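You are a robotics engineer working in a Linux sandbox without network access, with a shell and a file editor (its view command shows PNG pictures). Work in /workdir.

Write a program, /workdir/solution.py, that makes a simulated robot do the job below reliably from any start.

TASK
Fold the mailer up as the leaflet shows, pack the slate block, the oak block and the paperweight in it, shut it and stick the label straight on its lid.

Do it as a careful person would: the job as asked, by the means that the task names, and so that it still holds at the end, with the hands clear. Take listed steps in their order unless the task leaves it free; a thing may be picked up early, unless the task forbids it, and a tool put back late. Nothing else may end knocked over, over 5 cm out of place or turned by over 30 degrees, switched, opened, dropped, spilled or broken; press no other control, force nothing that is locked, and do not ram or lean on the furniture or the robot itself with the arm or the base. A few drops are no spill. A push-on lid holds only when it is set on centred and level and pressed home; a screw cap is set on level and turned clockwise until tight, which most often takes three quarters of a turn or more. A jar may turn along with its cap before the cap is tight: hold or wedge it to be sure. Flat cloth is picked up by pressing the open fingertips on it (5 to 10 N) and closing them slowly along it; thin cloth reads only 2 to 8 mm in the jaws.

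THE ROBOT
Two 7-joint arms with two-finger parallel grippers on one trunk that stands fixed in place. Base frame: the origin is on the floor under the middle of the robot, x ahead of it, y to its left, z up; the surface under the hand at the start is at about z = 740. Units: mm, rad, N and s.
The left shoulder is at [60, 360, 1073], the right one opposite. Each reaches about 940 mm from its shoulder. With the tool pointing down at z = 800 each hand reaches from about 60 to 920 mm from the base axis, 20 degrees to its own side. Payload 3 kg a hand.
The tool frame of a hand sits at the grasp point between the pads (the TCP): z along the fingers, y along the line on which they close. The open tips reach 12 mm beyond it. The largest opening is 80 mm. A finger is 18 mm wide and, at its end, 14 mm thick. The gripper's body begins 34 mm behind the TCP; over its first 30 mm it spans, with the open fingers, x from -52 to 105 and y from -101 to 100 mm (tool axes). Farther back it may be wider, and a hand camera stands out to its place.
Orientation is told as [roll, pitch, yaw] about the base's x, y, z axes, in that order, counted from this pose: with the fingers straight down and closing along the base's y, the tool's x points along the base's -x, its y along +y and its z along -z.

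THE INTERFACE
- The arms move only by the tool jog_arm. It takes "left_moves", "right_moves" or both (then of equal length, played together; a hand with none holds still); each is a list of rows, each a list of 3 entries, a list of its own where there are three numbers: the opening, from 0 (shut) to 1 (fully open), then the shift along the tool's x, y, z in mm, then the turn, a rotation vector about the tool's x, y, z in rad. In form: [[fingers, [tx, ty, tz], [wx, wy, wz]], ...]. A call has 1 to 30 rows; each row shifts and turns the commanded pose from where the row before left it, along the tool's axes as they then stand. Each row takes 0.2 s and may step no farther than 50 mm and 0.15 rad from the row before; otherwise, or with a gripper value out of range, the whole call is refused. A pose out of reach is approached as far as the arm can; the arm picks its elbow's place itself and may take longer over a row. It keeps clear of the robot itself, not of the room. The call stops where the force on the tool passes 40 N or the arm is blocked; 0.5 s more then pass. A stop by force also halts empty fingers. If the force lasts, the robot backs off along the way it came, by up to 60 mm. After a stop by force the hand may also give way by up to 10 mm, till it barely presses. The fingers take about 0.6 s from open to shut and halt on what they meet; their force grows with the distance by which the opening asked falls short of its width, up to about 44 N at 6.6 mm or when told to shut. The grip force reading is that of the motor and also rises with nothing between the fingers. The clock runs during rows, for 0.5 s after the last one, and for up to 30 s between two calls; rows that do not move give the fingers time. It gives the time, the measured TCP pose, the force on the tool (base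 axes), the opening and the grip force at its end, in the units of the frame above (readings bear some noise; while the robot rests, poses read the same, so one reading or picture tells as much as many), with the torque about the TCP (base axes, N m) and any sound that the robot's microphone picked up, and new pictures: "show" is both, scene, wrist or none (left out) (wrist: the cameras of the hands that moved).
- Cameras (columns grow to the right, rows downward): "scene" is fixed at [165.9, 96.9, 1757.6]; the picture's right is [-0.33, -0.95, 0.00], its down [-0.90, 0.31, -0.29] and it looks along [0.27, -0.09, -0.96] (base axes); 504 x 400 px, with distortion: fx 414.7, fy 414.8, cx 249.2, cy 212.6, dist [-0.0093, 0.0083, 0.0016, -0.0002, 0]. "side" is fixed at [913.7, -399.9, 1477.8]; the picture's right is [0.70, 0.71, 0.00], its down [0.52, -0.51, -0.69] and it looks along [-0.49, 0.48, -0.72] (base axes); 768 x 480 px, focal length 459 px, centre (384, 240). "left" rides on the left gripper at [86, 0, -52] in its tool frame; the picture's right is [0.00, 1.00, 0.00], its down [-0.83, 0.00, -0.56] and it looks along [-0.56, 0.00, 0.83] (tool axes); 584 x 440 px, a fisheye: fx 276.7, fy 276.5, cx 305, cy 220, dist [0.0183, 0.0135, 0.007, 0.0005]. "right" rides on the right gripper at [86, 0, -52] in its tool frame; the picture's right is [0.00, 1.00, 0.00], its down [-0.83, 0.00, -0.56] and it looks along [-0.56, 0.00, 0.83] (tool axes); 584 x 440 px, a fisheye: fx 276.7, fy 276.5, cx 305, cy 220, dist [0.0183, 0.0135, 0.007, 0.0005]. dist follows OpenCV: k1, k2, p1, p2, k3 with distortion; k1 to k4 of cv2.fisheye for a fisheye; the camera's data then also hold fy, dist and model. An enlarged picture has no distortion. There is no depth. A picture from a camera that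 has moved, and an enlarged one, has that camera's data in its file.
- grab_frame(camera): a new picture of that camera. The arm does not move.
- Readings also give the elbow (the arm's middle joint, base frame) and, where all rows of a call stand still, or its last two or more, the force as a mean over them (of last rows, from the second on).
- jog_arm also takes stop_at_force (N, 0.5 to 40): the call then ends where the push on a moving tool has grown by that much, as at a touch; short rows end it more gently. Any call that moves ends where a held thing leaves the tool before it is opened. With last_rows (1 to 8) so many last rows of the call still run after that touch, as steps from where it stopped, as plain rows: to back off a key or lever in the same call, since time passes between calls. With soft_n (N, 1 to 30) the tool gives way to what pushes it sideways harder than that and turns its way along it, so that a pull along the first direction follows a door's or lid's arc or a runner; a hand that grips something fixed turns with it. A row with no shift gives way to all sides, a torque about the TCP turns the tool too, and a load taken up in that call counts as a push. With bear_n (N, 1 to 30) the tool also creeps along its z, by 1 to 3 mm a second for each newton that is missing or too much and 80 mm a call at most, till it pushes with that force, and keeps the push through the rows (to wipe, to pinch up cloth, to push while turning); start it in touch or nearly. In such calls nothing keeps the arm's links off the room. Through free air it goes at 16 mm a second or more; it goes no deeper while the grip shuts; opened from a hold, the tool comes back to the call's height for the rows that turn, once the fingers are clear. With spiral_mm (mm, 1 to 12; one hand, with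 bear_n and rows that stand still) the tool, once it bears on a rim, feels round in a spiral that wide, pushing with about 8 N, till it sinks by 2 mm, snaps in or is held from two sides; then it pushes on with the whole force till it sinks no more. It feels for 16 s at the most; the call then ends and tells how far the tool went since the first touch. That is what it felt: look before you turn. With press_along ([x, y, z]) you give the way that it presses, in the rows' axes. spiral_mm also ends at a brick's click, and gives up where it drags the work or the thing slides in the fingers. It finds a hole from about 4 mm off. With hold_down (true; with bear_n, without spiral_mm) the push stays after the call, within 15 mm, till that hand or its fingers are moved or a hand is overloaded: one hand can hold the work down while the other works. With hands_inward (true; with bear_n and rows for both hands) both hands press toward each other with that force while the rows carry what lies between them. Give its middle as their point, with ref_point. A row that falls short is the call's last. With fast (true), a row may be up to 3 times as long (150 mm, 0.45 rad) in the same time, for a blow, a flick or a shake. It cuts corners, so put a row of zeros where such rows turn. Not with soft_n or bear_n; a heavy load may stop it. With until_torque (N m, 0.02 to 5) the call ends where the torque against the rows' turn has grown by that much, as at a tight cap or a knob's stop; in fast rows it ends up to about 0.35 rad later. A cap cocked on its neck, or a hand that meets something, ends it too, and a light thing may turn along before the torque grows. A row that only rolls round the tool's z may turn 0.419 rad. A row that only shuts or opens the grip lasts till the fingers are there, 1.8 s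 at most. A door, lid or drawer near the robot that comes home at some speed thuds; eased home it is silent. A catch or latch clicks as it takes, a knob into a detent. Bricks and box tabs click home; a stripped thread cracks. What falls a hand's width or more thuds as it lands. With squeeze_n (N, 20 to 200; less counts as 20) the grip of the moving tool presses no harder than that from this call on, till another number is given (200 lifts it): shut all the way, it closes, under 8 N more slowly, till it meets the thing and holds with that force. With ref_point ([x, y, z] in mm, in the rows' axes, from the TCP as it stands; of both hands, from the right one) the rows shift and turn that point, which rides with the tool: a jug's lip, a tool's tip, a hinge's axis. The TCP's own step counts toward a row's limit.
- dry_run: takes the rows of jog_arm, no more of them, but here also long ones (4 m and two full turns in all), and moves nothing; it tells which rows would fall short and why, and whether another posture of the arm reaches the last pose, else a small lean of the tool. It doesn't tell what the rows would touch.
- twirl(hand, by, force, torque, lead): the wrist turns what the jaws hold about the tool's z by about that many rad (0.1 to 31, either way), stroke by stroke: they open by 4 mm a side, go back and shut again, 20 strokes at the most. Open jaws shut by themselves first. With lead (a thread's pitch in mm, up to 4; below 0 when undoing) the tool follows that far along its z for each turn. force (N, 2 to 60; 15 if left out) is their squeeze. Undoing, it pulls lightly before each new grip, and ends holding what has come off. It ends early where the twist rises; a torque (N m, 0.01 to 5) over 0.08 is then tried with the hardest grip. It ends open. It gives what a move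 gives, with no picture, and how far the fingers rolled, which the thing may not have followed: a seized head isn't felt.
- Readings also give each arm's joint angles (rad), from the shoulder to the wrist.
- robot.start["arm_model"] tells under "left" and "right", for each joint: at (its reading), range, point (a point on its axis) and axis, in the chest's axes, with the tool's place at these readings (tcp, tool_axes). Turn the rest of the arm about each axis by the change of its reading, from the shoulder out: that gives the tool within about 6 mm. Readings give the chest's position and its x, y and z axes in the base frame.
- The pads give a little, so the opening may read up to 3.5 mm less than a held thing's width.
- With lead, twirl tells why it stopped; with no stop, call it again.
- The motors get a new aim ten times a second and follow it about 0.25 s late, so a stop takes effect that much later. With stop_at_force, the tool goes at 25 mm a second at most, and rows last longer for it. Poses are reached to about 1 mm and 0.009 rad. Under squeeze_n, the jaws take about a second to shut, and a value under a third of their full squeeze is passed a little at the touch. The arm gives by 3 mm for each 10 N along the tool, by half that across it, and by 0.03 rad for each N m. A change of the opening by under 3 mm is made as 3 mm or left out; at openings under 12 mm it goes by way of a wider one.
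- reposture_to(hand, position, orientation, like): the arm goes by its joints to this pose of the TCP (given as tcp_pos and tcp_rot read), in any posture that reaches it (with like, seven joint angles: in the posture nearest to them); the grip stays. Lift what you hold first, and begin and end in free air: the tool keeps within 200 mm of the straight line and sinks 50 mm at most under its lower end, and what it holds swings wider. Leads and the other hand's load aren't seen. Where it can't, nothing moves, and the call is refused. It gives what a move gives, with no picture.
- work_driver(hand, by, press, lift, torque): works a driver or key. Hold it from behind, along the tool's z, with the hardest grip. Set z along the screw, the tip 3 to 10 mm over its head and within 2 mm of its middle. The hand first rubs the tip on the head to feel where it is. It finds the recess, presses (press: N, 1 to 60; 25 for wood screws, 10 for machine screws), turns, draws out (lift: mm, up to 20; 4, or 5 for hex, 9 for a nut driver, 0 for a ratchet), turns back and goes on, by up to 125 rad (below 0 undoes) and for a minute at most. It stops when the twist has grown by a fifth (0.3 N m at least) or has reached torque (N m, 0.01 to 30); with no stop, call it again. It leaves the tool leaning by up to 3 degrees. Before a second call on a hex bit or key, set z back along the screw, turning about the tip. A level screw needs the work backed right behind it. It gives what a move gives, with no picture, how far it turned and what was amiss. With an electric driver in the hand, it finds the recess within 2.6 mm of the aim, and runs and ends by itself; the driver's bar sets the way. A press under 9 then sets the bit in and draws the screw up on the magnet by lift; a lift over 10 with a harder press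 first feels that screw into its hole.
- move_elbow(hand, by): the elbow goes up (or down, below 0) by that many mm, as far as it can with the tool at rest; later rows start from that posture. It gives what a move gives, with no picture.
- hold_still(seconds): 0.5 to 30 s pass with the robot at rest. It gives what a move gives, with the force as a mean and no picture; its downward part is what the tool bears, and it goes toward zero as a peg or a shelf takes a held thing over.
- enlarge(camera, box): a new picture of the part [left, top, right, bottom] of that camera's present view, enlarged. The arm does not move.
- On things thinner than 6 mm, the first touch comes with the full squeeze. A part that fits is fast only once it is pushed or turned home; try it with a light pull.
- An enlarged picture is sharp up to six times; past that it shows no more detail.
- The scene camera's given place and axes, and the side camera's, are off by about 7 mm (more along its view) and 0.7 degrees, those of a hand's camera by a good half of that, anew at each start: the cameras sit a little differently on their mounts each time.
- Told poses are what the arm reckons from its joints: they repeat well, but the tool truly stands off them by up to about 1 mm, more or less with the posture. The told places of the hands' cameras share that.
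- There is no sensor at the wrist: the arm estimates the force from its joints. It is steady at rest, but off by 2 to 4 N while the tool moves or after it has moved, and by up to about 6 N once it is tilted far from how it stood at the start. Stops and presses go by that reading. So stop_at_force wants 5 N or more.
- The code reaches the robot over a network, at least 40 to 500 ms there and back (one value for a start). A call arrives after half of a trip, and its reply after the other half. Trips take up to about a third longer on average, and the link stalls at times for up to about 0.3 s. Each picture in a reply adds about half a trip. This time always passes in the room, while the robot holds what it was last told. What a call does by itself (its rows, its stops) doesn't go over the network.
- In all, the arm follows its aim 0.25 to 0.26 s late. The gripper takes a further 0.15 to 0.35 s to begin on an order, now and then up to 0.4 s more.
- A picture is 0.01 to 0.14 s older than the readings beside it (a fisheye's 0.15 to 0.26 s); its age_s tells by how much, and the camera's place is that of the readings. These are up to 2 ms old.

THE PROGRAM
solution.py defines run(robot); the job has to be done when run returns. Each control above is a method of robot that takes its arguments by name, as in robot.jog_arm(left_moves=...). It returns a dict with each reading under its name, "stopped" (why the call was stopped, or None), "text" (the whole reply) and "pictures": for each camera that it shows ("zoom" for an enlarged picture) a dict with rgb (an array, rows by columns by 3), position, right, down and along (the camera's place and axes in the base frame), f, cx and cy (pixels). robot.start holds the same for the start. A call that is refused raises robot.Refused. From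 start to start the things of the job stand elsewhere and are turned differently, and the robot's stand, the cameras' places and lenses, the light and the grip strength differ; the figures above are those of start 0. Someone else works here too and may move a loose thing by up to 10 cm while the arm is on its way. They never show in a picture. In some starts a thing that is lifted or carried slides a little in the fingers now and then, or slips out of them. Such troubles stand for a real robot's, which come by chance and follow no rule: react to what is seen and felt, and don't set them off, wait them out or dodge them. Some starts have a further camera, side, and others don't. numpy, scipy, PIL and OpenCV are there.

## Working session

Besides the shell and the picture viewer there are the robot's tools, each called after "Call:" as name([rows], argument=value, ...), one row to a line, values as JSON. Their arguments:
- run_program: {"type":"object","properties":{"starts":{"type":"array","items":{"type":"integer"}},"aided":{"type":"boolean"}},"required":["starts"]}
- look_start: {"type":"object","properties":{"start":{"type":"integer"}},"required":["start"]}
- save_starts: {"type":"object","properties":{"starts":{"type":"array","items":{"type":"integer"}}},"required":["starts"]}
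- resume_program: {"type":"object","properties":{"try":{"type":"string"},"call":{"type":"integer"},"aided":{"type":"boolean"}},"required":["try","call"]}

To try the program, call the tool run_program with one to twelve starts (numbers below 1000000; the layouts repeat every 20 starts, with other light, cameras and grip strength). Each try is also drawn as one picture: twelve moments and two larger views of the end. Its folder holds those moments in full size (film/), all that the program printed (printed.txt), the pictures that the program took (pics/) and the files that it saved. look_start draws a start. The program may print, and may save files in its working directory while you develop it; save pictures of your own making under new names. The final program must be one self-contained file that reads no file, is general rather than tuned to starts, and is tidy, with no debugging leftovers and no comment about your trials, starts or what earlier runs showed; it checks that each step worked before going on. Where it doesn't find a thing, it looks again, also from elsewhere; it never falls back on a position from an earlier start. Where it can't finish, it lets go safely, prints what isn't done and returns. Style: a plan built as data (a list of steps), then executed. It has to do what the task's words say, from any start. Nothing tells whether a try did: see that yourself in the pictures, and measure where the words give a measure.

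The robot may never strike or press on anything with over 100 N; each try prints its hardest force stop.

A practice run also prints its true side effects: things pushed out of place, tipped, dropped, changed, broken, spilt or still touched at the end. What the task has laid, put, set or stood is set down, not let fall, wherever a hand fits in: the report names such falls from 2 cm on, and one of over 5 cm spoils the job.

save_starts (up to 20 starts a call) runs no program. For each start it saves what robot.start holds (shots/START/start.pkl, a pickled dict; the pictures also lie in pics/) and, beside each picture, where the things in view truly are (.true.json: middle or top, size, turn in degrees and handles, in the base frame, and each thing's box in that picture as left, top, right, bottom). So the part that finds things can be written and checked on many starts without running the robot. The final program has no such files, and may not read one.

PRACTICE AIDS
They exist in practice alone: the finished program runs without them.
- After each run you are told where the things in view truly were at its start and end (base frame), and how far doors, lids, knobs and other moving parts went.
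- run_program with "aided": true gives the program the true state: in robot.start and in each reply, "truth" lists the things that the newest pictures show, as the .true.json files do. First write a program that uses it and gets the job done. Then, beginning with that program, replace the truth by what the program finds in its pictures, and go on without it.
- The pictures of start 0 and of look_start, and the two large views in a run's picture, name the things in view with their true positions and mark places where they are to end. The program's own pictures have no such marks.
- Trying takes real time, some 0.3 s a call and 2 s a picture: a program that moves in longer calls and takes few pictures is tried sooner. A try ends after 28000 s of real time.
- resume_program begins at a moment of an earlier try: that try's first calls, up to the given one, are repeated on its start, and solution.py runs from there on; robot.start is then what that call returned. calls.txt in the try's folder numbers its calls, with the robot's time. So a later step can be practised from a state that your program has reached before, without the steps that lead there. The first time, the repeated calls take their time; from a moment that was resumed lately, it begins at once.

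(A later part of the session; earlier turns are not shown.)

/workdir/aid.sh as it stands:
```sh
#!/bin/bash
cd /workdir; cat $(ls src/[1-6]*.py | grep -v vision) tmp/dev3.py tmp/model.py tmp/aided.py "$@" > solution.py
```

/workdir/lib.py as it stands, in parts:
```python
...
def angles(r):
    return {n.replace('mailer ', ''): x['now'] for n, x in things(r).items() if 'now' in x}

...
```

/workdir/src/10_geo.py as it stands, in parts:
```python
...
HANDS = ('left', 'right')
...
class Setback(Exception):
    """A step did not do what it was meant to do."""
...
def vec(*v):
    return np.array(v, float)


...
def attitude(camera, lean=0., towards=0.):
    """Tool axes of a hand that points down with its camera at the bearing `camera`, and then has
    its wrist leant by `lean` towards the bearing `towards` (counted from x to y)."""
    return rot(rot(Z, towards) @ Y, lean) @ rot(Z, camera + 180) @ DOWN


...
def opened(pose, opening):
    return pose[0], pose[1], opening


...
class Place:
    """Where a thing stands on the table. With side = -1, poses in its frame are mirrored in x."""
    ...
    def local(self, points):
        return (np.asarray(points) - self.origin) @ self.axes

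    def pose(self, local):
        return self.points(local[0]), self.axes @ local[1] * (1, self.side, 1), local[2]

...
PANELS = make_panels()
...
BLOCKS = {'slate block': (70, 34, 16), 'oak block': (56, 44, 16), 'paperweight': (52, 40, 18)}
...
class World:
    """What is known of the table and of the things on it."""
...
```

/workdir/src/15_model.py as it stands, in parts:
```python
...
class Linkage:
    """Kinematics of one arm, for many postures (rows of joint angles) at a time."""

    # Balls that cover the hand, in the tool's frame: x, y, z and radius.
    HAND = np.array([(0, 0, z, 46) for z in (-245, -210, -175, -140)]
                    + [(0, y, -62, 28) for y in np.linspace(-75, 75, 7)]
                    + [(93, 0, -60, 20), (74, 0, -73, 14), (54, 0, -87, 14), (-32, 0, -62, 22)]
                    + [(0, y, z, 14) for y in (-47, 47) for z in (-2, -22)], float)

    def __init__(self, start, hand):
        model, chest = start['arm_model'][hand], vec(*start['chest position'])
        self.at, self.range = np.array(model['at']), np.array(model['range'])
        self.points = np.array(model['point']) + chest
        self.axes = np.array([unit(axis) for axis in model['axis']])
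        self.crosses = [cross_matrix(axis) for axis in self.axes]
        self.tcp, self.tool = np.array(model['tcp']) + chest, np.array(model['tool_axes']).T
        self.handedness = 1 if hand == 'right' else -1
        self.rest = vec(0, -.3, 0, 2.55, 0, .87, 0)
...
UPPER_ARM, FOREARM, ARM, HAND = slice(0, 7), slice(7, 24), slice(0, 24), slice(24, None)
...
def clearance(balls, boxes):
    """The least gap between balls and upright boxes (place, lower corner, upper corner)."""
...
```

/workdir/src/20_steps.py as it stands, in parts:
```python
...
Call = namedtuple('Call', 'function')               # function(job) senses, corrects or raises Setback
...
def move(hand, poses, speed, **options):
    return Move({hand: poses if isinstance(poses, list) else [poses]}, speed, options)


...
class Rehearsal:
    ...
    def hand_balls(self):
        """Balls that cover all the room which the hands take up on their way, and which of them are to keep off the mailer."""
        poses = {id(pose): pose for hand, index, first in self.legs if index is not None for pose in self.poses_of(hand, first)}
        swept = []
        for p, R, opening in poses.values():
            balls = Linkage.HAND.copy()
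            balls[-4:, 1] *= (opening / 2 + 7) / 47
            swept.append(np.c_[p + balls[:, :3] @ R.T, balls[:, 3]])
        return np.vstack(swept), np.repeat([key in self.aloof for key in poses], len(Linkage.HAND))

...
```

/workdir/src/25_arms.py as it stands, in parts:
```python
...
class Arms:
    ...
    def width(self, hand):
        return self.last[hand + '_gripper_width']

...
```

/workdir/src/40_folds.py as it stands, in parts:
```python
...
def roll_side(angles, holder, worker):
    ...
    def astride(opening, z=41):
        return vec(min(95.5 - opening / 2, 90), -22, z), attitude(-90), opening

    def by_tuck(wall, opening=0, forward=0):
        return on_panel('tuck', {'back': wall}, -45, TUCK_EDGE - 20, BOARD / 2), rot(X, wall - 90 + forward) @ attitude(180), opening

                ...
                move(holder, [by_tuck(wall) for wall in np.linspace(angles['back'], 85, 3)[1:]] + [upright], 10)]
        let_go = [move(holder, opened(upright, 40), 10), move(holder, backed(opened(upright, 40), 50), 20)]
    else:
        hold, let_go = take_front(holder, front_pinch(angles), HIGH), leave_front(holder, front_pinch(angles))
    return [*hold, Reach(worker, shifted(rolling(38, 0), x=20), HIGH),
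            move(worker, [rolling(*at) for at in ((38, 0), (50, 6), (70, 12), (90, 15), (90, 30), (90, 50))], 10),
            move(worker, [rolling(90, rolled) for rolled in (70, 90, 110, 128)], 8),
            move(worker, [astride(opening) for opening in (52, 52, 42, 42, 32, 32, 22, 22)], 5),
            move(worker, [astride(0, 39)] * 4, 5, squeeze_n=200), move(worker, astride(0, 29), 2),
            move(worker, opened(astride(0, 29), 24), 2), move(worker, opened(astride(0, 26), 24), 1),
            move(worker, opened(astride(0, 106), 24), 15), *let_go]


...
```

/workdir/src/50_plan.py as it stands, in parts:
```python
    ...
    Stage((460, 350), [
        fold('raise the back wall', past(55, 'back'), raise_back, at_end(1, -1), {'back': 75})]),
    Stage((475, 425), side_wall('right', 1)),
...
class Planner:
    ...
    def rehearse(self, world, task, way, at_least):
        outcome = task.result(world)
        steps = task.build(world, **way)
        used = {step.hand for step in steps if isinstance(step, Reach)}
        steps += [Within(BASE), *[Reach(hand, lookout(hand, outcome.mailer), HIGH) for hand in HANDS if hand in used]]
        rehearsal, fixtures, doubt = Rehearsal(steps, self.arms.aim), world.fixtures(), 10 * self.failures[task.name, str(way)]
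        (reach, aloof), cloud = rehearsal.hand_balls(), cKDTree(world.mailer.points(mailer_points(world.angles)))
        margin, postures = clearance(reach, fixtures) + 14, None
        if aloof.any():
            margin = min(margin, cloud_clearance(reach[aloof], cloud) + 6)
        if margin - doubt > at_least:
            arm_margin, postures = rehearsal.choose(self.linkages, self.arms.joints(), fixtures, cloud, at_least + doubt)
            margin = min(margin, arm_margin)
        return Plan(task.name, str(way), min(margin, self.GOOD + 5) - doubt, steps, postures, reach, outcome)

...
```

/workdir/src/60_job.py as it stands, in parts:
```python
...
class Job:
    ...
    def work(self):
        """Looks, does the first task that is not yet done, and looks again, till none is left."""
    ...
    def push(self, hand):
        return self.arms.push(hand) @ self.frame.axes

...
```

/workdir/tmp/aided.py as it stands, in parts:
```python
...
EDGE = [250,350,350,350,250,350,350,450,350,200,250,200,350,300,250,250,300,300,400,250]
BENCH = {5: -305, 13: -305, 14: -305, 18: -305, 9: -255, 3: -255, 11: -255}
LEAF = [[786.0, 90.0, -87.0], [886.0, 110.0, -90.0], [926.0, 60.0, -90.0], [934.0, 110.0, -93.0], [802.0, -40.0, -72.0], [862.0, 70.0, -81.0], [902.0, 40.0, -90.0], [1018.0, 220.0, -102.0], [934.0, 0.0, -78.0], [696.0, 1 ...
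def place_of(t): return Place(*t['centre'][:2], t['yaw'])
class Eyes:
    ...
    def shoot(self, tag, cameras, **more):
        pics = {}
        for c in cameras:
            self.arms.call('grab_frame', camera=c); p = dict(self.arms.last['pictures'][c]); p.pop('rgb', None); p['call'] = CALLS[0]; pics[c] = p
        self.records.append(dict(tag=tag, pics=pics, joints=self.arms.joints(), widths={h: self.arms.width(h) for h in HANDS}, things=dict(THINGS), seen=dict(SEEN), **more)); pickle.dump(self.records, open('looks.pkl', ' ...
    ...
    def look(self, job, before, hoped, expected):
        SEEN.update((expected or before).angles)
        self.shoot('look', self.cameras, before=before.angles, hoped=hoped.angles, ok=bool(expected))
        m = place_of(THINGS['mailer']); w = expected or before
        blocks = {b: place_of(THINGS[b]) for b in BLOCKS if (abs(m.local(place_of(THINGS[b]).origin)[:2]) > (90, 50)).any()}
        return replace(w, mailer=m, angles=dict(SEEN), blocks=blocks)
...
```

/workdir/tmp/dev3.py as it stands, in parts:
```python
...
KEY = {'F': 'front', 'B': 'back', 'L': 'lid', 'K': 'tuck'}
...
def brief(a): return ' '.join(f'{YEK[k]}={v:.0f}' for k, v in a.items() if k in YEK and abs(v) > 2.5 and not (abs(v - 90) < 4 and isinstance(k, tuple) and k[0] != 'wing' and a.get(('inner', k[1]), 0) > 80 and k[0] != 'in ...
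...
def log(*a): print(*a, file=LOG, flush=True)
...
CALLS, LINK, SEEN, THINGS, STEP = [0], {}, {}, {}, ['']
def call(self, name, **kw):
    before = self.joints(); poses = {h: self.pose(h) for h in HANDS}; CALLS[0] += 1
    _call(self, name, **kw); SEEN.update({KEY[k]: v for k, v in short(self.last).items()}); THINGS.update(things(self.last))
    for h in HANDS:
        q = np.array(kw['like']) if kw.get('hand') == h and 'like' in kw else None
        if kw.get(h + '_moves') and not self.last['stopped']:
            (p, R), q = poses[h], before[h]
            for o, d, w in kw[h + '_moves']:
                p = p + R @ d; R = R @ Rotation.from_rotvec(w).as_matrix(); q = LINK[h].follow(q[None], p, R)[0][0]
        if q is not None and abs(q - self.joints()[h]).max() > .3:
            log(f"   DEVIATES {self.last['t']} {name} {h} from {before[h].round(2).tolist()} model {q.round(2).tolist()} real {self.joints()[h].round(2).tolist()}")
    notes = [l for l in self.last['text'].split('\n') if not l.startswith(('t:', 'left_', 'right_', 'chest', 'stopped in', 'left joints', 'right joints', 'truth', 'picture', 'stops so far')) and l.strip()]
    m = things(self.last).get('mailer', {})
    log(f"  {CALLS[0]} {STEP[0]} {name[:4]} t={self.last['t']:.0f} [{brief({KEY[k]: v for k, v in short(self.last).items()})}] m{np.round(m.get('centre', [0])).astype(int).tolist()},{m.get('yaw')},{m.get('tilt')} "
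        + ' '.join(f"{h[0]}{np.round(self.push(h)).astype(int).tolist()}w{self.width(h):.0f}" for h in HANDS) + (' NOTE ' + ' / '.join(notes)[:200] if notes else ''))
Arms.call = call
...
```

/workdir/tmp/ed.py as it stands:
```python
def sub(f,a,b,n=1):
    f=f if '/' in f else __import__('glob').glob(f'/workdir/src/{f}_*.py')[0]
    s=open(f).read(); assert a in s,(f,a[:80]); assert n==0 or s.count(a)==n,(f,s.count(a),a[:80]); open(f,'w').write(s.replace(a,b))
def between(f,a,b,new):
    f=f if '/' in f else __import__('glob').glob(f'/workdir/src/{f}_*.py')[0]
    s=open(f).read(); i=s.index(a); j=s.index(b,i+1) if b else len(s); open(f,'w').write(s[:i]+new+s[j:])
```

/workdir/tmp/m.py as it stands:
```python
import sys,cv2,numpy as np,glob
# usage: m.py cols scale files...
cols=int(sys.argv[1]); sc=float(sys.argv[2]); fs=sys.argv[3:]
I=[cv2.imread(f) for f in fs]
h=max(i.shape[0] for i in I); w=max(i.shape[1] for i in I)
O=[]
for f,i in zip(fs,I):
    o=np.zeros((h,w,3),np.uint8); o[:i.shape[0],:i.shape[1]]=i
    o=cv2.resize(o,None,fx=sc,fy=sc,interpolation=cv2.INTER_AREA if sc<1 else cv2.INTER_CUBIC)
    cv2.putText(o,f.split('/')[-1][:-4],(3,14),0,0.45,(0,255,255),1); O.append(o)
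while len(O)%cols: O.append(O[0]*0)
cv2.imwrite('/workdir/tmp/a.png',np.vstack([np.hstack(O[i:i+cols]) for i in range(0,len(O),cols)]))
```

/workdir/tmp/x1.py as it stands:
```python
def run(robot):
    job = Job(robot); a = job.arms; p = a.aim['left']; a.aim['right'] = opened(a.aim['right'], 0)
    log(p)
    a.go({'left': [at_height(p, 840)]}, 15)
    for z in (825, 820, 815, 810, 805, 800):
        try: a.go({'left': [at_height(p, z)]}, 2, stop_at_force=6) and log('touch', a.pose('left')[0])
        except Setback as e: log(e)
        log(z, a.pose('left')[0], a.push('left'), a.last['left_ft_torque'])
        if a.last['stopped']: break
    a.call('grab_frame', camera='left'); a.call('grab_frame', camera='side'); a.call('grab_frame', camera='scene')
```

Call:
resume_program(try="072_start8", call=152, aided=true)

```text
start 8: the program ran to its end; ended at 290 s after 7 calls; force stops 0; side effects: gift mailer front is still touched; gift label feed is still touched; picture: runs/073_start8/film.png
truly, at the start (base frame, mm): mailer middle [555.0, 78.0, 741.0], turned -90.0 degrees; slate block middle [777.0, -94.0, 748.0], turned -9.0 degrees; mailer inside top [559.0, 78.0, 743.0], turned -90.0 degrees; oak block middle [777.0, -162.0, 748.0], turned 4.0 degrees; paperweight middle [607.0, -241.0, 749.0], turned -11.0 degrees; label middle [692.0, 383.0, 815.0], turned -107.0 degrees; mailer left front ear middle [473.0, 191.0, 741.0], turned to -0.0 degrees (shut 90.0, open 0.0); mailer left outer wall middle [556.0, 205.0, 741.0], turned to -0.0 degrees (shut 90.0, open 0.0); mailer left wall top middle [556.0, 242.0, 741.0], turned to -0.0 degrees (shut 90.0, open 0.0); mailer left inner wall middle [557.0, 278.0, 741.0], turned to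 -0.0 degrees (shut 90.0, open 0.0); mailer front wall middle [471.0, 78.0, 741.0], turned to 0.0 degrees (shut 90.0, open 0.0); mailer left back ear middle [640.0, 190.0, 741.0], turned to 0.0 degrees (shut 90.0, open 0.0); mailer back wall middle [640.0, 77.0, 741.0], turned to -0.0 degrees (shut 90.0, open 0.0); mailer right inner wall middle [554.0, -122.0, 741.0], turned to -0.0 degrees (shut 90.0, open 0.0); mailer right wall top middle [554.0, -86.0, 741.0], turned to -0.0 degrees (shut 90.0, open 0.0); mailer right outer wall middle [554.0, -49.0, 741.0], turned to -0.0 degrees (shut 90.0, open 0.0)
truly, at the end (base frame, mm): mailer middle [569.0, 80.0, 787.0], turned -90.0 degrees; slate block middle [706.0, -246.0, 748.0], turned 0.0 degrees; mailer inside top [573.0, 80.0, 789.0], turned -90.0 degrees; oak block middle [806.0, -221.0, 748.0], turned 0.0 degrees; paperweight middle [607.0, -241.0, 749.0], turned -11.0 degrees; label middle [692.0, 383.0, 815.0], turned -107.0 degrees; mailer front wall middle [493.0, 80.0, 804.0], turned to 46.8 degrees (shut 90.0, open 0.0); mailer left lid wing middle [737.0, 186.0, 803.0], turned to 0.0 degrees (shut 90.0, open 0.0); mailer right front ear middle [493.0, -33.0, 803.0], turned to -1.0 degrees (shut 90.0, open 0.0); mailer tuck flap middle [816.0, 80.0, 810.0], turned to 0.1 degrees (shut 90.0, open 0.0); mailer lid middle [737.0, 80.0, 803.0], turned to 0.0 degrees (shut 90.0, open 0.0); mailer right outer wall middle [569.0, -47.0, 788.0], turned to 0.1 degrees (shut 90.0, open 0.0); mailer left front ear middle [494.0, 192.0, 802.0], turned to -1.0 degrees (shut 90.0, open 0.0); mailer left back ear middle [652.0, 192.0, 795.0], turned to 0.4 degrees (shut 90.0, open 0.0); mailer right wall top middle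 [569.0, -84.0, 788.0], turned to -0.2 degrees (shut 90.0, open 0.0); mailer back wall middle [654.0, 80.0, 795.0], turned to -0.2 degrees (shut 90.0, open 0.0)
truly, parts that move: mailer left front ear turns from 90 (shut) to 0 (open) degrees: -0 at the start, -9.2 to -0 on the way, -1 at the end; mailer left outer wall turns from 90 (shut) to 0 (open) degrees: -0 at the start, -0 to 0.1 on the way, 0.1 at the end; mailer left wall top turns from 90 (shut) to 0 (open) degrees: -0 at the start, -0.1 to -0 on the way, -0.1 at the end; mailer left inner wall turns from 90 (shut) to 0 (open) degrees: -0 at the start, -0 to -0 on the way, -0 at the end; mailer front wall turns from 90 (shut) to 0 (open) degrees: 0 at the start, 0 to 139.5 on the way, 46.8 at the end; mailer left back ear turns from 90 (shut) to 0 (open) degrees: 0 at the start, 0 to 0.4 on the way, 0.4 at the end; mailer back wall turns from 90 (shut) to 0 (open) degrees: -0 at the start, -0.2 to 0.4 on the way, -0.2 at the end; mailer right inner wall turns from 90 (shut) to 0 (open) degrees: -0 at the start, -0.1 to -0 on the way, -0.1 at the end
```

```bash
cd /workdir && grep -v '^  [0-9]' runs/073_start8/log.txt | tail -12 | cut -c1-200; ls runs/073_start8/pics/*.png | tail -3; python3 tmp/m.py 2 1.2 $(ls runs/073_start8/pics/*.png | tail -3)
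```

```text
(array([809.3, 181.5, 910.6]), array([[-1. ,  0. , -0. ],
       [ 0. ,  0.6, -0.8],
       [ 0. , -0.8, -0.6]]), 80.0)
825 [808.9 181.8 824.8] [1.7 0.2 1. ] [-0.42, -0.14, 0.14]
820 [808.8 182.  819.1] [0.7 1.2 0.1] [-0.25, -0.27, 0.18]
touch [808.8 181.9 817.2]
815 [808.8 181.9 817.2] [ 1.7 -0.8  1.4] [-0.46, -0.2, 0.26]
runs/073_start8/pics/191_left.png
runs/073_start8/pics/192_side.png
runs/073_start8/pics/193_scene.png
```

View /workdir/tmp/a.png

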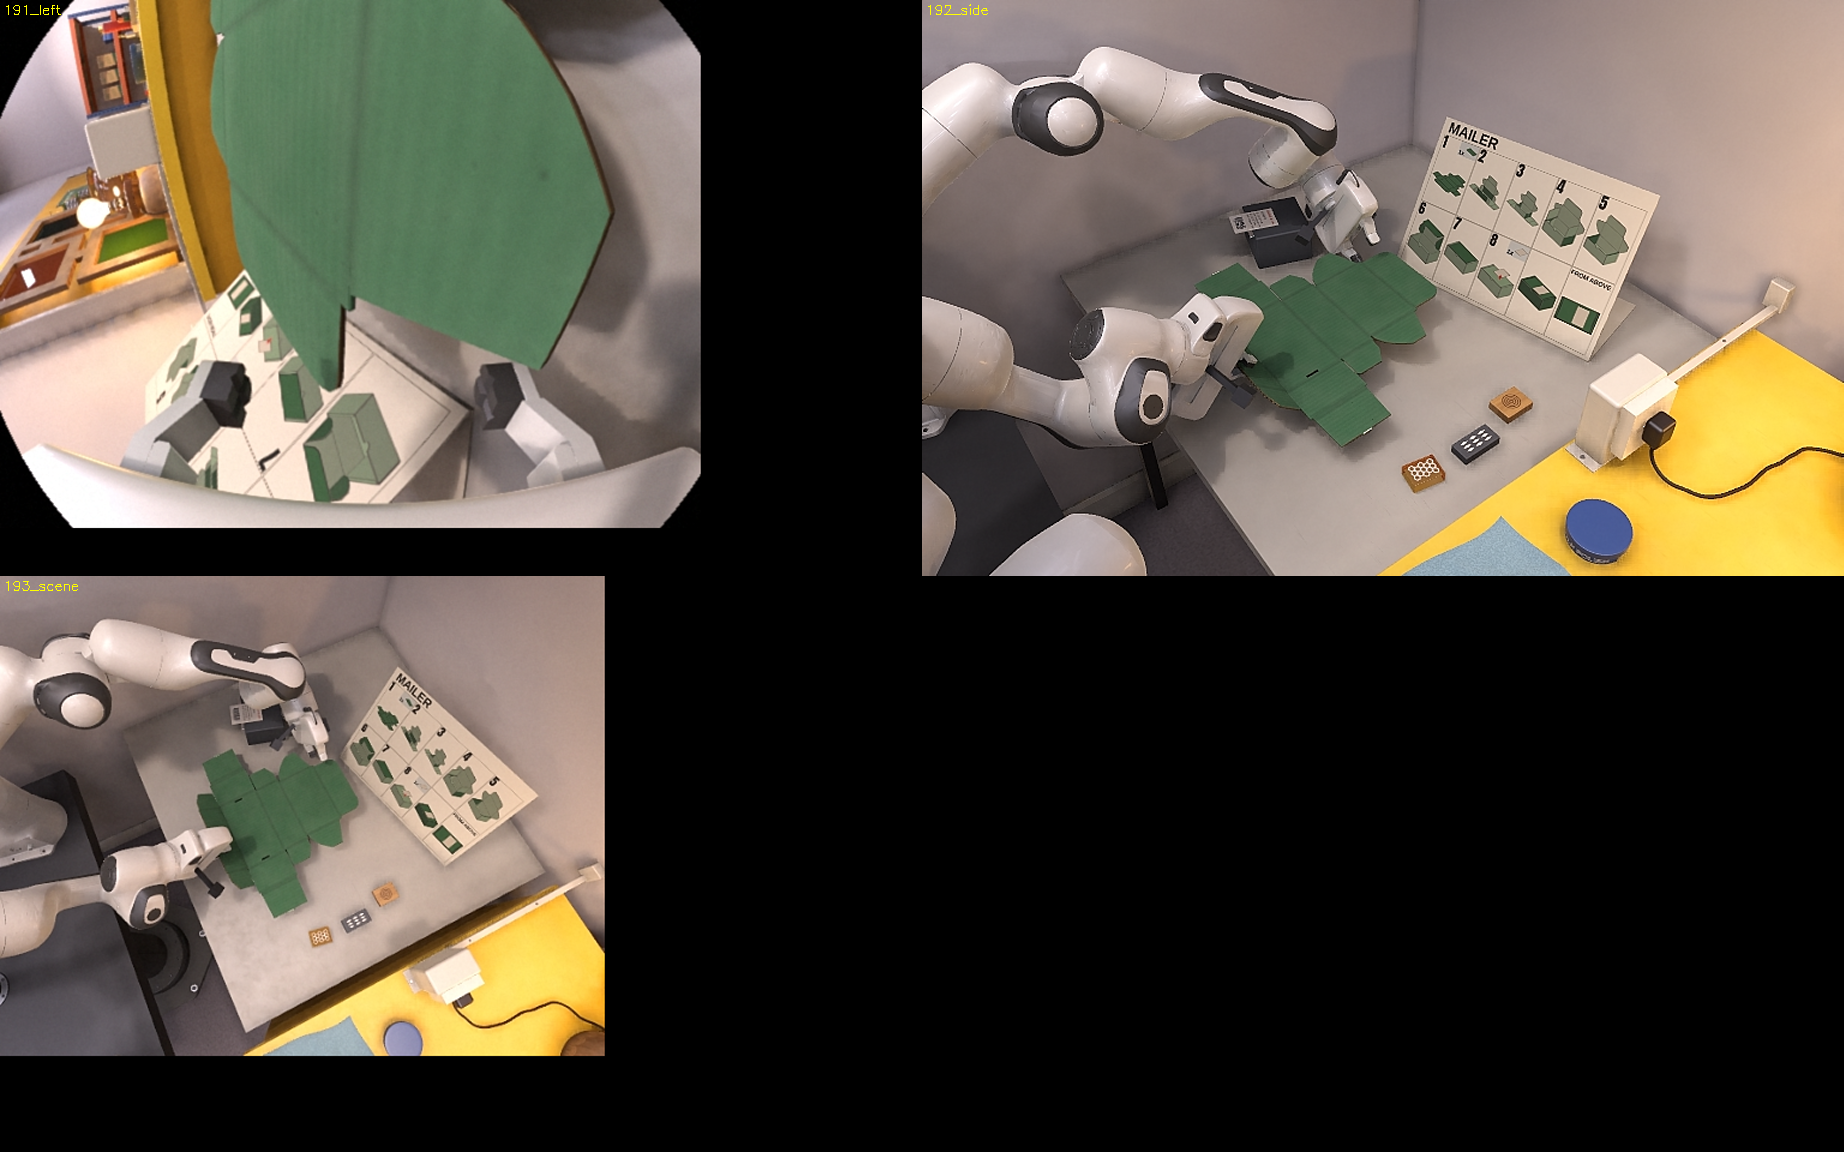

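```bash
cd /workdir && python3 - <<'E'
exec(open('tmp/ed.py').read())
sub('20','''            balls = Linkage.HAND.copy()
''','''            balls = np.vstack([Linkage.SHOULDERS, Linkage.HAND])
''')
sub('20',"np.repeat([key in self.aloof for key in poses], len(Linkage.HAND))","np.repeat([key in self.aloof for key in poses], len(swept[0]))")
sub('15','''for z in (-2, -22)], float)
''','''for z in (-2, -22)], float)
    SHOULDERS = np.array([(0, y, -88, 34) for y in (-72, -40, 40, 72)], float)
''')
sub('50',"clearance(reach, fixtures) + 14","clearance(reach, fixtures) + 8")
sub('50',"{'back': 75})","{'back': 67})")
sub('40','''            move(worker, [astride(0, 39)] * 4, 5, squeeze_n=200), move(worker, astride(0, 29), 2),
            move(worker, opened(astride(0, 29), 24), 2), move(worker, opened(astride(0, 26), 24), 1),
            move(worker, opened(astride(0, 106), 24), 15), *let_go]''','''            Call(squeeze_flat), move(worker, astride(0, 31), 2),
            move(worker, pressing(31), 2), move(worker, pressing(26.5), 1), move(worker, astride(24, 30), 2),
            move(worker, astride(24, 106), 15), *let_go]''')
sub('40','''    def by_tuck(''','''    def pressing(z):
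        return vec(92.5, -22, z), attitude(-90), 15

    def squeeze_flat(job):
        """The tab may dig into the floor; it comes free when the jaws ease off."""
        for _ in range(4):
            job.move({worker: [astride(0, 39)] * 4}, 5, {'squeeze_n': 200})
            if job.arms.width(worker) < 11:
                return
            job.move({worker: [astride(job.arms.width(worker) + 5, 41)] * 3}, 5)
        raise Setback('the inner wall would not lie against the outer one')

    def by_tuck(''')
sub('40','''        return vec(min(95.5 - opening / 2, 90), -22, z), attitude(-90), opening''','''        return vec(min(95.5 - opening / 2, 90) if opening > 25 or z > 35 else 90, -22, z), attitude(-90), opening''')
E
cat > tmp/resume.py <<'E'
def resume(robot, n, angles, plans=1, **more):
    """goes on from a resumed moment with the aided eyes"""
    job = Job(robot); e = job.eyes; e.cameras = ['scene', 'left', 'right', 'side']; e.shoot('resume', ['scene'])
    a = dict.fromkeys(PANELS, 0.); a.update({KEY[k]: v for k, v in angles.items()}); SEEN.update(a)
    m = place_of(THINGS['mailer'])
    blocks = {b: place_of(THINGS[b]) for b in BLOCKS if b in THINGS and (abs(m.local(place_of(THINGS[b]).origin)[:2]) > (90, 50)).any()}
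    world = World(m, a, blocks, place_of(THINGS['label']), EDGE[n], BENCH.get(n, -355), Place(*LEAF[n], lean=27))
    e.survey = lambda job: world; look = e.look; count = [0]
    def counted(*args):
        w = look(*args); count[0] += 1
        if count[0] >= plans: log('END', brief(w.angles)); raise KeyboardInterrupt
        return w
    e.look = counted
    try: job.work()
    except KeyboardInterrupt: pass
    except Setback as s: log('STOPPED', s)
RIGHT = dict(F=89, B=89, rO=90, rT=85, rI=95, rFe=90, rBe=90); BOTH = dict(RIGHT, lO=90, lT=85, lI=95, lFe=90, lBe=90)
E
echo "def run(robot): resume(robot, 12, dict(RIGHT, lFe=95, lBe=95, lO=37), 30)" > tmp/x1.py; ./aid.sh tmp/resume.py tmp/x1.py
```

```text
(no output)
```

Call:
resume_program(try="072_start12", call=322, aided=true)

```text
start 12: the program ran to its end; ended at 1074 s after 197 calls; force stops 4, the hardest at 56 N; side effects: none; picture: runs/074_start12/film.png
truly, at the start (base frame, mm): mailer middle [484.0, 141.0, 741.0], turned -129.0 degrees; slate block middle [701.0, -135.0, 748.0], turned 49.0 degrees; mailer inside top [487.0, 138.0, 743.0], turned -129.0 degrees; oak block middle [595.0, -157.0, 748.0], turned -124.0 degrees; paperweight middle [792.0, -147.0, 749.0], turned -95.0 degrees; label middle [695.0, 438.0, 815.0], turned -115.0 degrees; silver polish tin lid middle [655.0, -500.0, 879.0], turned -90.0 degrees; silver polish tin middle [655.0, -500.0, 870.0], turned -90.0 degrees; mailer left inner wall middle [608.0, 297.0, 741.0], turned to -0.0 degrees (shut 90.0, open 0.0); mailer left wall top middle [586.0, 269.0, 741.0], turned to -0.0 degrees (shut 90.0, open 0.0); mailer left outer wall middle [563.0, 240.0, 741.0], turned to -0.0 degrees (shut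 90.0, open 0.0); mailer left front ear middle [489.0, 281.0, 741.0], turned to -0.0 degrees (shut 90.0, open 0.0); polishing cloth middle [485.0, -504.0, 861.0], its own corners [[386.0, -397.0, 861.0], [375.0, -591.0, 861.0], [572.0, -604.0, 862.0], [583.0, -410.0, 862.0]], 100% lying open; label feeder middle [731.0, 421.0, 777.0], turned -115.0 degrees; mailer left back ear middle [620.0, 177.0, 741.0], turned to 0.0 degrees (shut 90.0, open 0.0); mailer front wall middle [418.0, 194.0, 741.0], turned to 0.0 degrees (shut 90.0, open 0.0)
truly, at the end (base frame, mm): mailer middle [590.0, 148.0, 741.0], turned -44.0 degrees; slate block middle [558.0, 168.0, 751.0], turned 44.0 degrees; oak block middle [584.0, 139.0, 751.0], turned 44.0 degrees; paperweight middle [612.0, 108.0, 752.0], turned 44.0 degrees; label middle [695.0, 438.0, 815.0], turned -115.0 degrees; mailer left lid wing middle [525.0, 234.0, 843.0], turned to -15.0 degrees (shut 90.0, open 0.0); mailer left wall top middle [523.0, 212.0, 809.0], turned to 77.4 degrees (shut 90.0, open 0.0); polishing cloth middle [485.0, -504.0, 861.0], its own corners [[386.0, -397.0, 861.0], [375.0, -591.0, 861.0], [572.0, -604.0, 862.0], [583.0, -410.0, 862.0]], 100% lying open; mailer tuck flap middle [551.0, 107.0, 872.0], turned to 30.0 degrees (shut 90.0, open 0.0); mailer left outer wall middle [522.0, 213.0, 775.0], turned to 88.1 degrees (shut 90.0, open 0.0); mailer left inner wall middle [537.0, 198.0, 782.0], turned to 74.4 degrees (shut 90.0, open 0.0); mailer lid middle [599.0, 158.0, 838.0], turned to 54.6 degrees (shut 90.0, open 0.0); silver polish tin lid middle [655.0, -500.0, 879.0], turned -90.0 degrees; silver polish tin middle [655.0, -500.0, 870.0], turned -90.0 degrees; mailer back wall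 middle [626.0, 186.0, 775.0], turned to 88.6 degrees (shut 90.0, open 0.0); mailer front wall middle [555.0, 111.0, 775.0], turned to 90.7 degrees (shut 90.0, open 0.0)
truly, parts that move: mailer left inner wall turns from 90 (shut) to 0 (open) degrees: -0 at the start, -0 to 109.5 on the way, 74.4 at the end; mailer left wall top turns from 90 (shut) to 0 (open) degrees: -0 at the start, -0.7 to 99 on the way, 77.4 at the end; mailer left outer wall turns from 90 (shut) to 0 (open) degrees: -0 at the start, -0.4 to 90.5 on the way, 88.1 at the end; mailer left front ear turns from 90 (shut) to 0 (open) degrees: -0 at the start, -7.8 to 160.5 on the way, 89.5 at the end; mailer left back ear turns from 90 (shut) to 0 (open) degrees: 0 at the start, -6.2 to 161.6 on the way, 89.5 at the end; mailer front wall turns from 90 (shut) to 0 (open) degrees: 0 at the start, 0 to 138.8 on the way, 90.7 at the end; mailer right lid wing turns from 90 (shut) to 0 (open) degrees: 0 at the start, -23.6 to 0.2 on the way, -10.5 at the end; mailer tuck flap turns from 90 (shut) to 0 (open) degrees: -0 at the start, -0.5 to 83.8 on the way, 30 at the end
```

```bash
cd /workdir && cat > tmp/lg.sh <<'E'
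#!/bin/bash
# lg.sh run [from to [width]]
f=$(ls -d /workdir/runs/$1*/log.txt | head -1)
if [ -z "$2" ]; then grep -E ' > |SETBACK|DEVI|^END|^STOPPED' $f | sed 's/stopped in row//; s/the force on the tool passed its limit/FORCE/; s/(the readings.*//' | cut -c1-170
else awk -v a=$2 -v b=$3 '$1+0>=a && $1+0<=b && /^  [0-9]/' $f | sed 's/ jog_//; s/the force on the tool passed its limit/FORCE/; s/(the readings.*//' | cut -c1-${4:-170}; fi
E
chmod +x tmp/lg.sh; tmp/lg.sh 074; tmp/lg.sh 074 8 22
```

```text
1 t=651 (445,70,-90) [F=89 B=89 rT=85 rI=95 lFe=95 lBe=95 lO=37] > roll the left side in  -1,r,l m=25 (1r 0s)
   SETBACK call 13 step 11M:  2 (left hand): FORCE at 40 N 
27 t=708 (445,70,-90) [lI=109 lT=70 F=89 B=89 rT=85 rI=95] > slide the mailer (520,60,-78) 1,l m=25 (582r 45s)
42 t=761 (520,60,-78) [lI=108 lT=70 F=89 B=89 rT=85 rI=95] > pack the slate block  r,180,300.0 m=12 (10r 2s)
63 t=806 (520,61,-78) [lI=108 lT=70 F=89 B=89 rT=85 rI=95] > pack the oak block  r,180,140.0 m=15 (9r 2s)
84 t=847 (520,61,-78) [lI=108 lT=70 F=89 B=89 rT=85 rI=95] > pack the paperweight  r,180,300.0 m=16 (8r 2s)
105 t=892 (520,60,-78) [lI=108 lT=70 F=89 B=89 rT=85 rI=95] > crease the tuck  1,r,l m=25 (7r 2s)
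130 t=944 (520,61,-78) [lI=106 K=46 lT=70 F=89 B=89 rT=85 rI=95] > crease the lid  -1,r m=25 (6r 1s)
147 t=980 (522,61,-78) [lLw=-5 lI=79 K=41 lT=80 lO=89 L=36 lFe=90 lBe=90 F=89 B=89 rT=85 rI=95] > roll the left side in  -1,r,l m=15 (1r 0s)
   SETBACK call 151 step 4C: the right jaws shut to 0 mm
161 t=1006 (558,92,-65) [lLw=-11 lI=76 K=46 lT=79 lO=88 L=50 lFe=90 lBe=90 F=91 B=89 rT=85 rI=95] > roll the left side in  -1,r,l m=4 (1r 0s)
   SETBACK call 164 step 2M:  4 (right hand): FORCE at 46 N 
173 t=1031 (573,111,-56) [lLw=-14 lI=76 K=38 lT=79 lO=88 L=53 lFe=90 rLw=-9 lBe=90 F=91 B=89 rT=85 rI=95] > roll the left side in  -1,r,l m=-23 (1r 0s)
   SETBACK call 176 step 2M:  4 (right hand): FORCE at 44 N 
185 t=1050 (584,130,-49) [lLw=-15 lI=75 K=32 lT=78 lO=88 L=54 lFe=90 rLw=-10 lBe=90 F=91 B=89 rT=85 rI=95] > roll the left side in  -1,r,l m=-35 (1r 0s)
   SETBACK call 188 step 2M:  5 (right hand): FORCE at 56 N 
197 t=1072 (590,148,-44) [lLw=-15 lI=74 K=30 lT=77 lO=88 L=55 lFe=90 rLw=-10 lBe=90 F=91 B=89 rT=85 rI=95] > roll the left side in  -1,r,l m=-52 (1r 0s)
STOPPED could not roll the left side in
  8 6M t=674 [lI=13 lT=34 F=89 rI=95 rT=85 lFe=95 lO=90] m[445, 70, 742],-90.0,0 l[2, -1, 0]w51 r[-1, 1, 0]w3
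  9 7M t=677 [lFe=95 lI=25 lT=99 lO=90 F=89 lBe=96 rI=95 rT=85] m[445, 70, 742],-90.0,0 l[1, 1, -2]w52 r[-1, -1, -1]w3
  10 8M t=680 [lFe=92 lI=63 lO=90 lT=98 lBe=92 F=89 rI=95 rT=85] m[445, 71, 742],-90.0,0 l[0, 2, 0]w23 r[-1, -2, -1]w3
  11 9C t=683 [lI=110 lT=70 F=89 rI=95 rT=84] m[445, 70, 742],-90.0,0 l[4, 0, -8]w9 r[0, 0, -1]w3
  12 10M t=684 [lI=109 lT=71 F=89 rI=95 rT=84] m[445, 70, 742],-90.0,0 l[10, -3, -30]w9 r[-1, 0, -1]w3
  13 11M t=686 [lI=109 lT=70 F=89 rI=95 rT=84] m[445, 70, 742],-90.0,0 l[2, 0, -3]w15 r[0, -1, 0]w3
  14 11M t=687 [lI=109 lT=70 F=89 rI=95 rT=84] m[445, 70, 742],-90.0,0 l[2, 0, -4]w23 r[0, -1, 0]w3
  15 11M t=689 [lT=70 F=89 lI=109 rI=95 rT=84] m[446, 70, 742],-90.0,0 l[1, 0, -1]w23 r[-1, -1, 0]w3
  16 11M t=692 [F=89 rI=95 rT=84 B=89 lFe=90] m[446, 70, 742],-90.0,0 l[2, 1, -1]w23 r[-1, -2, 0]w3
  17 11M t=693 [F=89 rI=95 rT=84 B=89 lFe=90] m[445, 70, 741],-90.0,0 l[1, 2, -1]w23 r[-1, -2, 0]w11
  18 11M t=695 [rT=84 rI=95 F=89 B=89] m[445, 70, 741],-90.0,0 l[0, 0, 0]w23 r[-1, -1, 0]w11
  19 11M t=698 [lT=70 rT=84 lI=109 rFe=89] m[445, 70, 741],-90.0,0 l[1, 0, 0]w23 r[-2, -1, 1]w11
  20 1R repo t=702 [rT=84 rI=95 F=89] m[445, 70, 741],-90.0,0 l[1, 0, 0]w23 r[-1, -2, 0]w11
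  21 1R t=704 [rT=84 rI=95 F=89] m[445, 70, 741],-90.0,0 l[1, 0, 0]w80 r[-1, -1, 0]w11
  22 2R repo t=706 [lT=70 lI=109] m[445, 70, 741],-90.0,0 l[2, 0, -1]w80 r[-2, -2, -1]w11
```

```bash
cd /workdir && python3 - <<'E'
exec(open('tmp/ed.py').read())
sub('./tmp/dev3.py','''f"{h[0]}{np.round(self.push(h)).astype(int).tolist()}w{self.width(h):.0f}" for h in HANDS)''','''f"{h[0]}{np.round(self.push(h)).astype(int).tolist()}w{self.width(h):.0f}" + (f"@{place_of(THINGS['mailer']).local(self.pose(h)[0]).round(1).tolist()}" if kw.get(h + '_moves') else '') for h in HANDS).replace(', ', ',')''')
E
cat > tmp/x1.py <<'E'
def run(robot):
    job = Job(robot); a = job.arms; job.frame = Place(445, 70, -90, -1); a.aim['right'] = opened(a.aim['right'], 0); a.aim['left'] = opened(a.aim['left'], 0)
    P = lambda x, z, o: (vec(x, -22, z), attitude(-90), o)
    job.move({'left': [P(90, 40, 15)] * 3}, 3)
    job.move({'left': [P(92, 40, 15)]}, 1)
    for z in np.arange(38.5, 22, -1.5):
        job.move({'left': [P(92, z, 15)]}, 1)
        if 'click' in a.heard or a.push('left')[2] < -30: break
    job.move({'left': [P(90, 45, 24)]}, 3)
E
./aid.sh tmp/x1.py
```

```text
(no output)
```

Call:
resume_program(try="074_start12", call=333, aided=true)

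```text
start 12: the program ran to its end; ended at 688 s after 4 calls; force stops 0; side effects: gift mailer front is still touched; picture: runs/075_start12/film.png
truly, at the start (base frame, mm): mailer middle [484.0, 141.0, 741.0], turned -129.0 degrees; slate block middle [701.0, -135.0, 748.0], turned 49.0 degrees; mailer inside top [487.0, 138.0, 743.0], turned -129.0 degrees; oak block middle [595.0, -157.0, 748.0], turned -124.0 degrees; paperweight middle [792.0, -147.0, 749.0], turned -95.0 degrees; label middle [695.0, 438.0, 815.0], turned -115.0 degrees; silver polish tin lid middle [655.0, -500.0, 879.0], turned -90.0 degrees; silver polish tin middle [655.0, -500.0, 870.0], turned -90.0 degrees; mailer left inner wall middle [608.0, 297.0, 741.0], turned to -0.0 degrees (shut 90.0, open 0.0); mailer left wall top middle [586.0, 269.0, 741.0], turned to -0.0 degrees (shut 90.0, open 0.0); mailer left outer wall middle [563.0, 240.0, 741.0], turned to -0.0 degrees (shut 90.0, open 0.0); mailer left front ear middle [489.0, 281.0, 741.0], turned to -0.0 degrees (shut 90.0, open 0.0); polishing cloth middle [485.0, -504.0, 861.0], its own corners [[386.0, -397.0, 861.0], [375.0, -591.0, 861.0], [572.0, -604.0, 862.0], [583.0, -410.0, 862.0]], 100% lying open; label feeder middle [731.0, 421.0, 777.0], turned -115.0 degrees; mailer left back ear middle [620.0, 177.0, 741.0], turned to 0.0 degrees (shut 90.0, open 0.0); mailer front wall middle [418.0, 194.0, 741.0], turned to 0.0 degrees (shut 90.0, open 0.0)
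truly, at the end (base frame, mm): mailer middle [445.0, 70.0, 742.0], turned -90.0 degrees; slate block middle [781.0, -245.0, 748.0], turned 0.0 degrees; mailer inside top [449.0, 70.0, 743.0], turned -90.0 degrees; oak block middle [605.0, -220.0, 748.0], turned 0.0 degrees; paperweight middle [792.0, -147.0, 749.0], turned -95.0 degrees; label middle [695.0, 438.0, 815.0], turned -115.0 degrees; mailer left front ear middle [416.0, 160.0, 774.0], turned to 89.5 degrees (shut 90.0, open 0.0); mailer left inner wall middle [446.0, 157.0, 777.0], turned to 97.7 degrees (shut 90.0, open 0.0); mailer left outer wall middle [446.0, 164.0, 775.0], turned to 89.6 degrees (shut 90.0, open 0.0); mailer left wall top middle [446.0, 161.0, 809.0], turned to 81.7 degrees (shut 90.0, open 0.0); mailer right front ear middle [416.0, -20.0, 774.0], turned to 89.4 degrees (shut 90.0, open 0.0); mailer left back ear middle [475.0, 160.0, 774.0], turned to 89.5 degrees (shut 90.0, open 0.0); mailer front wall middle [393.0, 70.0, 775.0], turned to 88.9 degrees (shut 90.0, open 0.0); mailer right inner wall middle [445.0, -16.0, 777.0], turned to 94.8 degrees (shut 90.0, open 0.0); mailer right wall top middle [445.0, -20.0, 809.0], turned to 84.5 degrees (shut 90.0, open 0.0); mailer right outer wall middle [445.0, -23.0, 775.0], turned to 89.6 degrees (shut 90.0, open 0.0)
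truly, parts that move: mailer left inner wall turns from 90 (shut) to 0 (open) degrees: -0 at the start, -0 to 109.5 on the way, 97.7 at the end; mailer left wall top turns from 90 (shut) to 0 (open) degrees: -0 at the start, -0 to 99 on the way, 81.7 at the end; mailer left outer wall turns from 90 (shut) to 0 (open) degrees: -0 at the start, -0 to 90.5 on the way, 89.6 at the end; mailer left front ear turns from 90 (shut) to 0 (open) degrees: -0 at the start, -0 to 95.3 on the way, 89.5 at the end; mailer left back ear turns from 90 (shut) to 0 (open) degrees: 0 at the start, 0 to 96.3 on the way, 89.5 at the end; mailer front wall turns from 90 (shut) to 0 (open) degrees: 0 at the start, 0 to 89 on the way, 88.9 at the end; mailer left lid wing turns from 90 (shut) to 0 (open) degrees: 0.1 at the start, 0.1 to 0.1 on the way, 0.1 at the end; mailer tuck flap turns from 90 (shut) to 0 (open) degrees: -0.2 at the start, -0.2 to -0.2 on the way, -0.2 at the end
```

```bash
cd /workdir && tmp/lg.sh 075 1 40 200; sed -n '330,336p' runs/074_start12/calls.txt
```

```text
  1  t=684 [lI=98 lT=82 F=89 rI=95 rT=84] m[445, 70, 742],-90.0,0 l[1,1,0]w15@[-89.5,-22.6,36.8] r[-1,-1,0]w3 NOTE heard: click
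  2  t=685 [lI=98 lT=82 F=89 rI=95 rT=84] m[445, 70, 742],-90.0,0 l[2,1,1]w15@[-91.9,-22.3,36.8] r[-1,-1,0]w3
  3  t=686 [lI=98 lT=82 F=89 rI=95 rT=84] m[445, 70, 742],-90.0,0 l[2,1,-2]w15@[-91.7,-22.2,36.7] r[-1,-1,0]w3
  4  t=688 [lI=98 lT=82 F=89 rI=95 rT=84] m[445, 70, 742],-90.0,0 l[1,1,0]w24@[-90.0,-22.9,42.3] r[-1,-1,0]w3
330 674.2 s jog_arm
331 676.8 s jog_arm
332 679.7 s jog_arm
333 682.6 s jog_arm
334 684.2 s jog_arm
335 685.6 s jog_arm
336 687.0 s jog_arm
```

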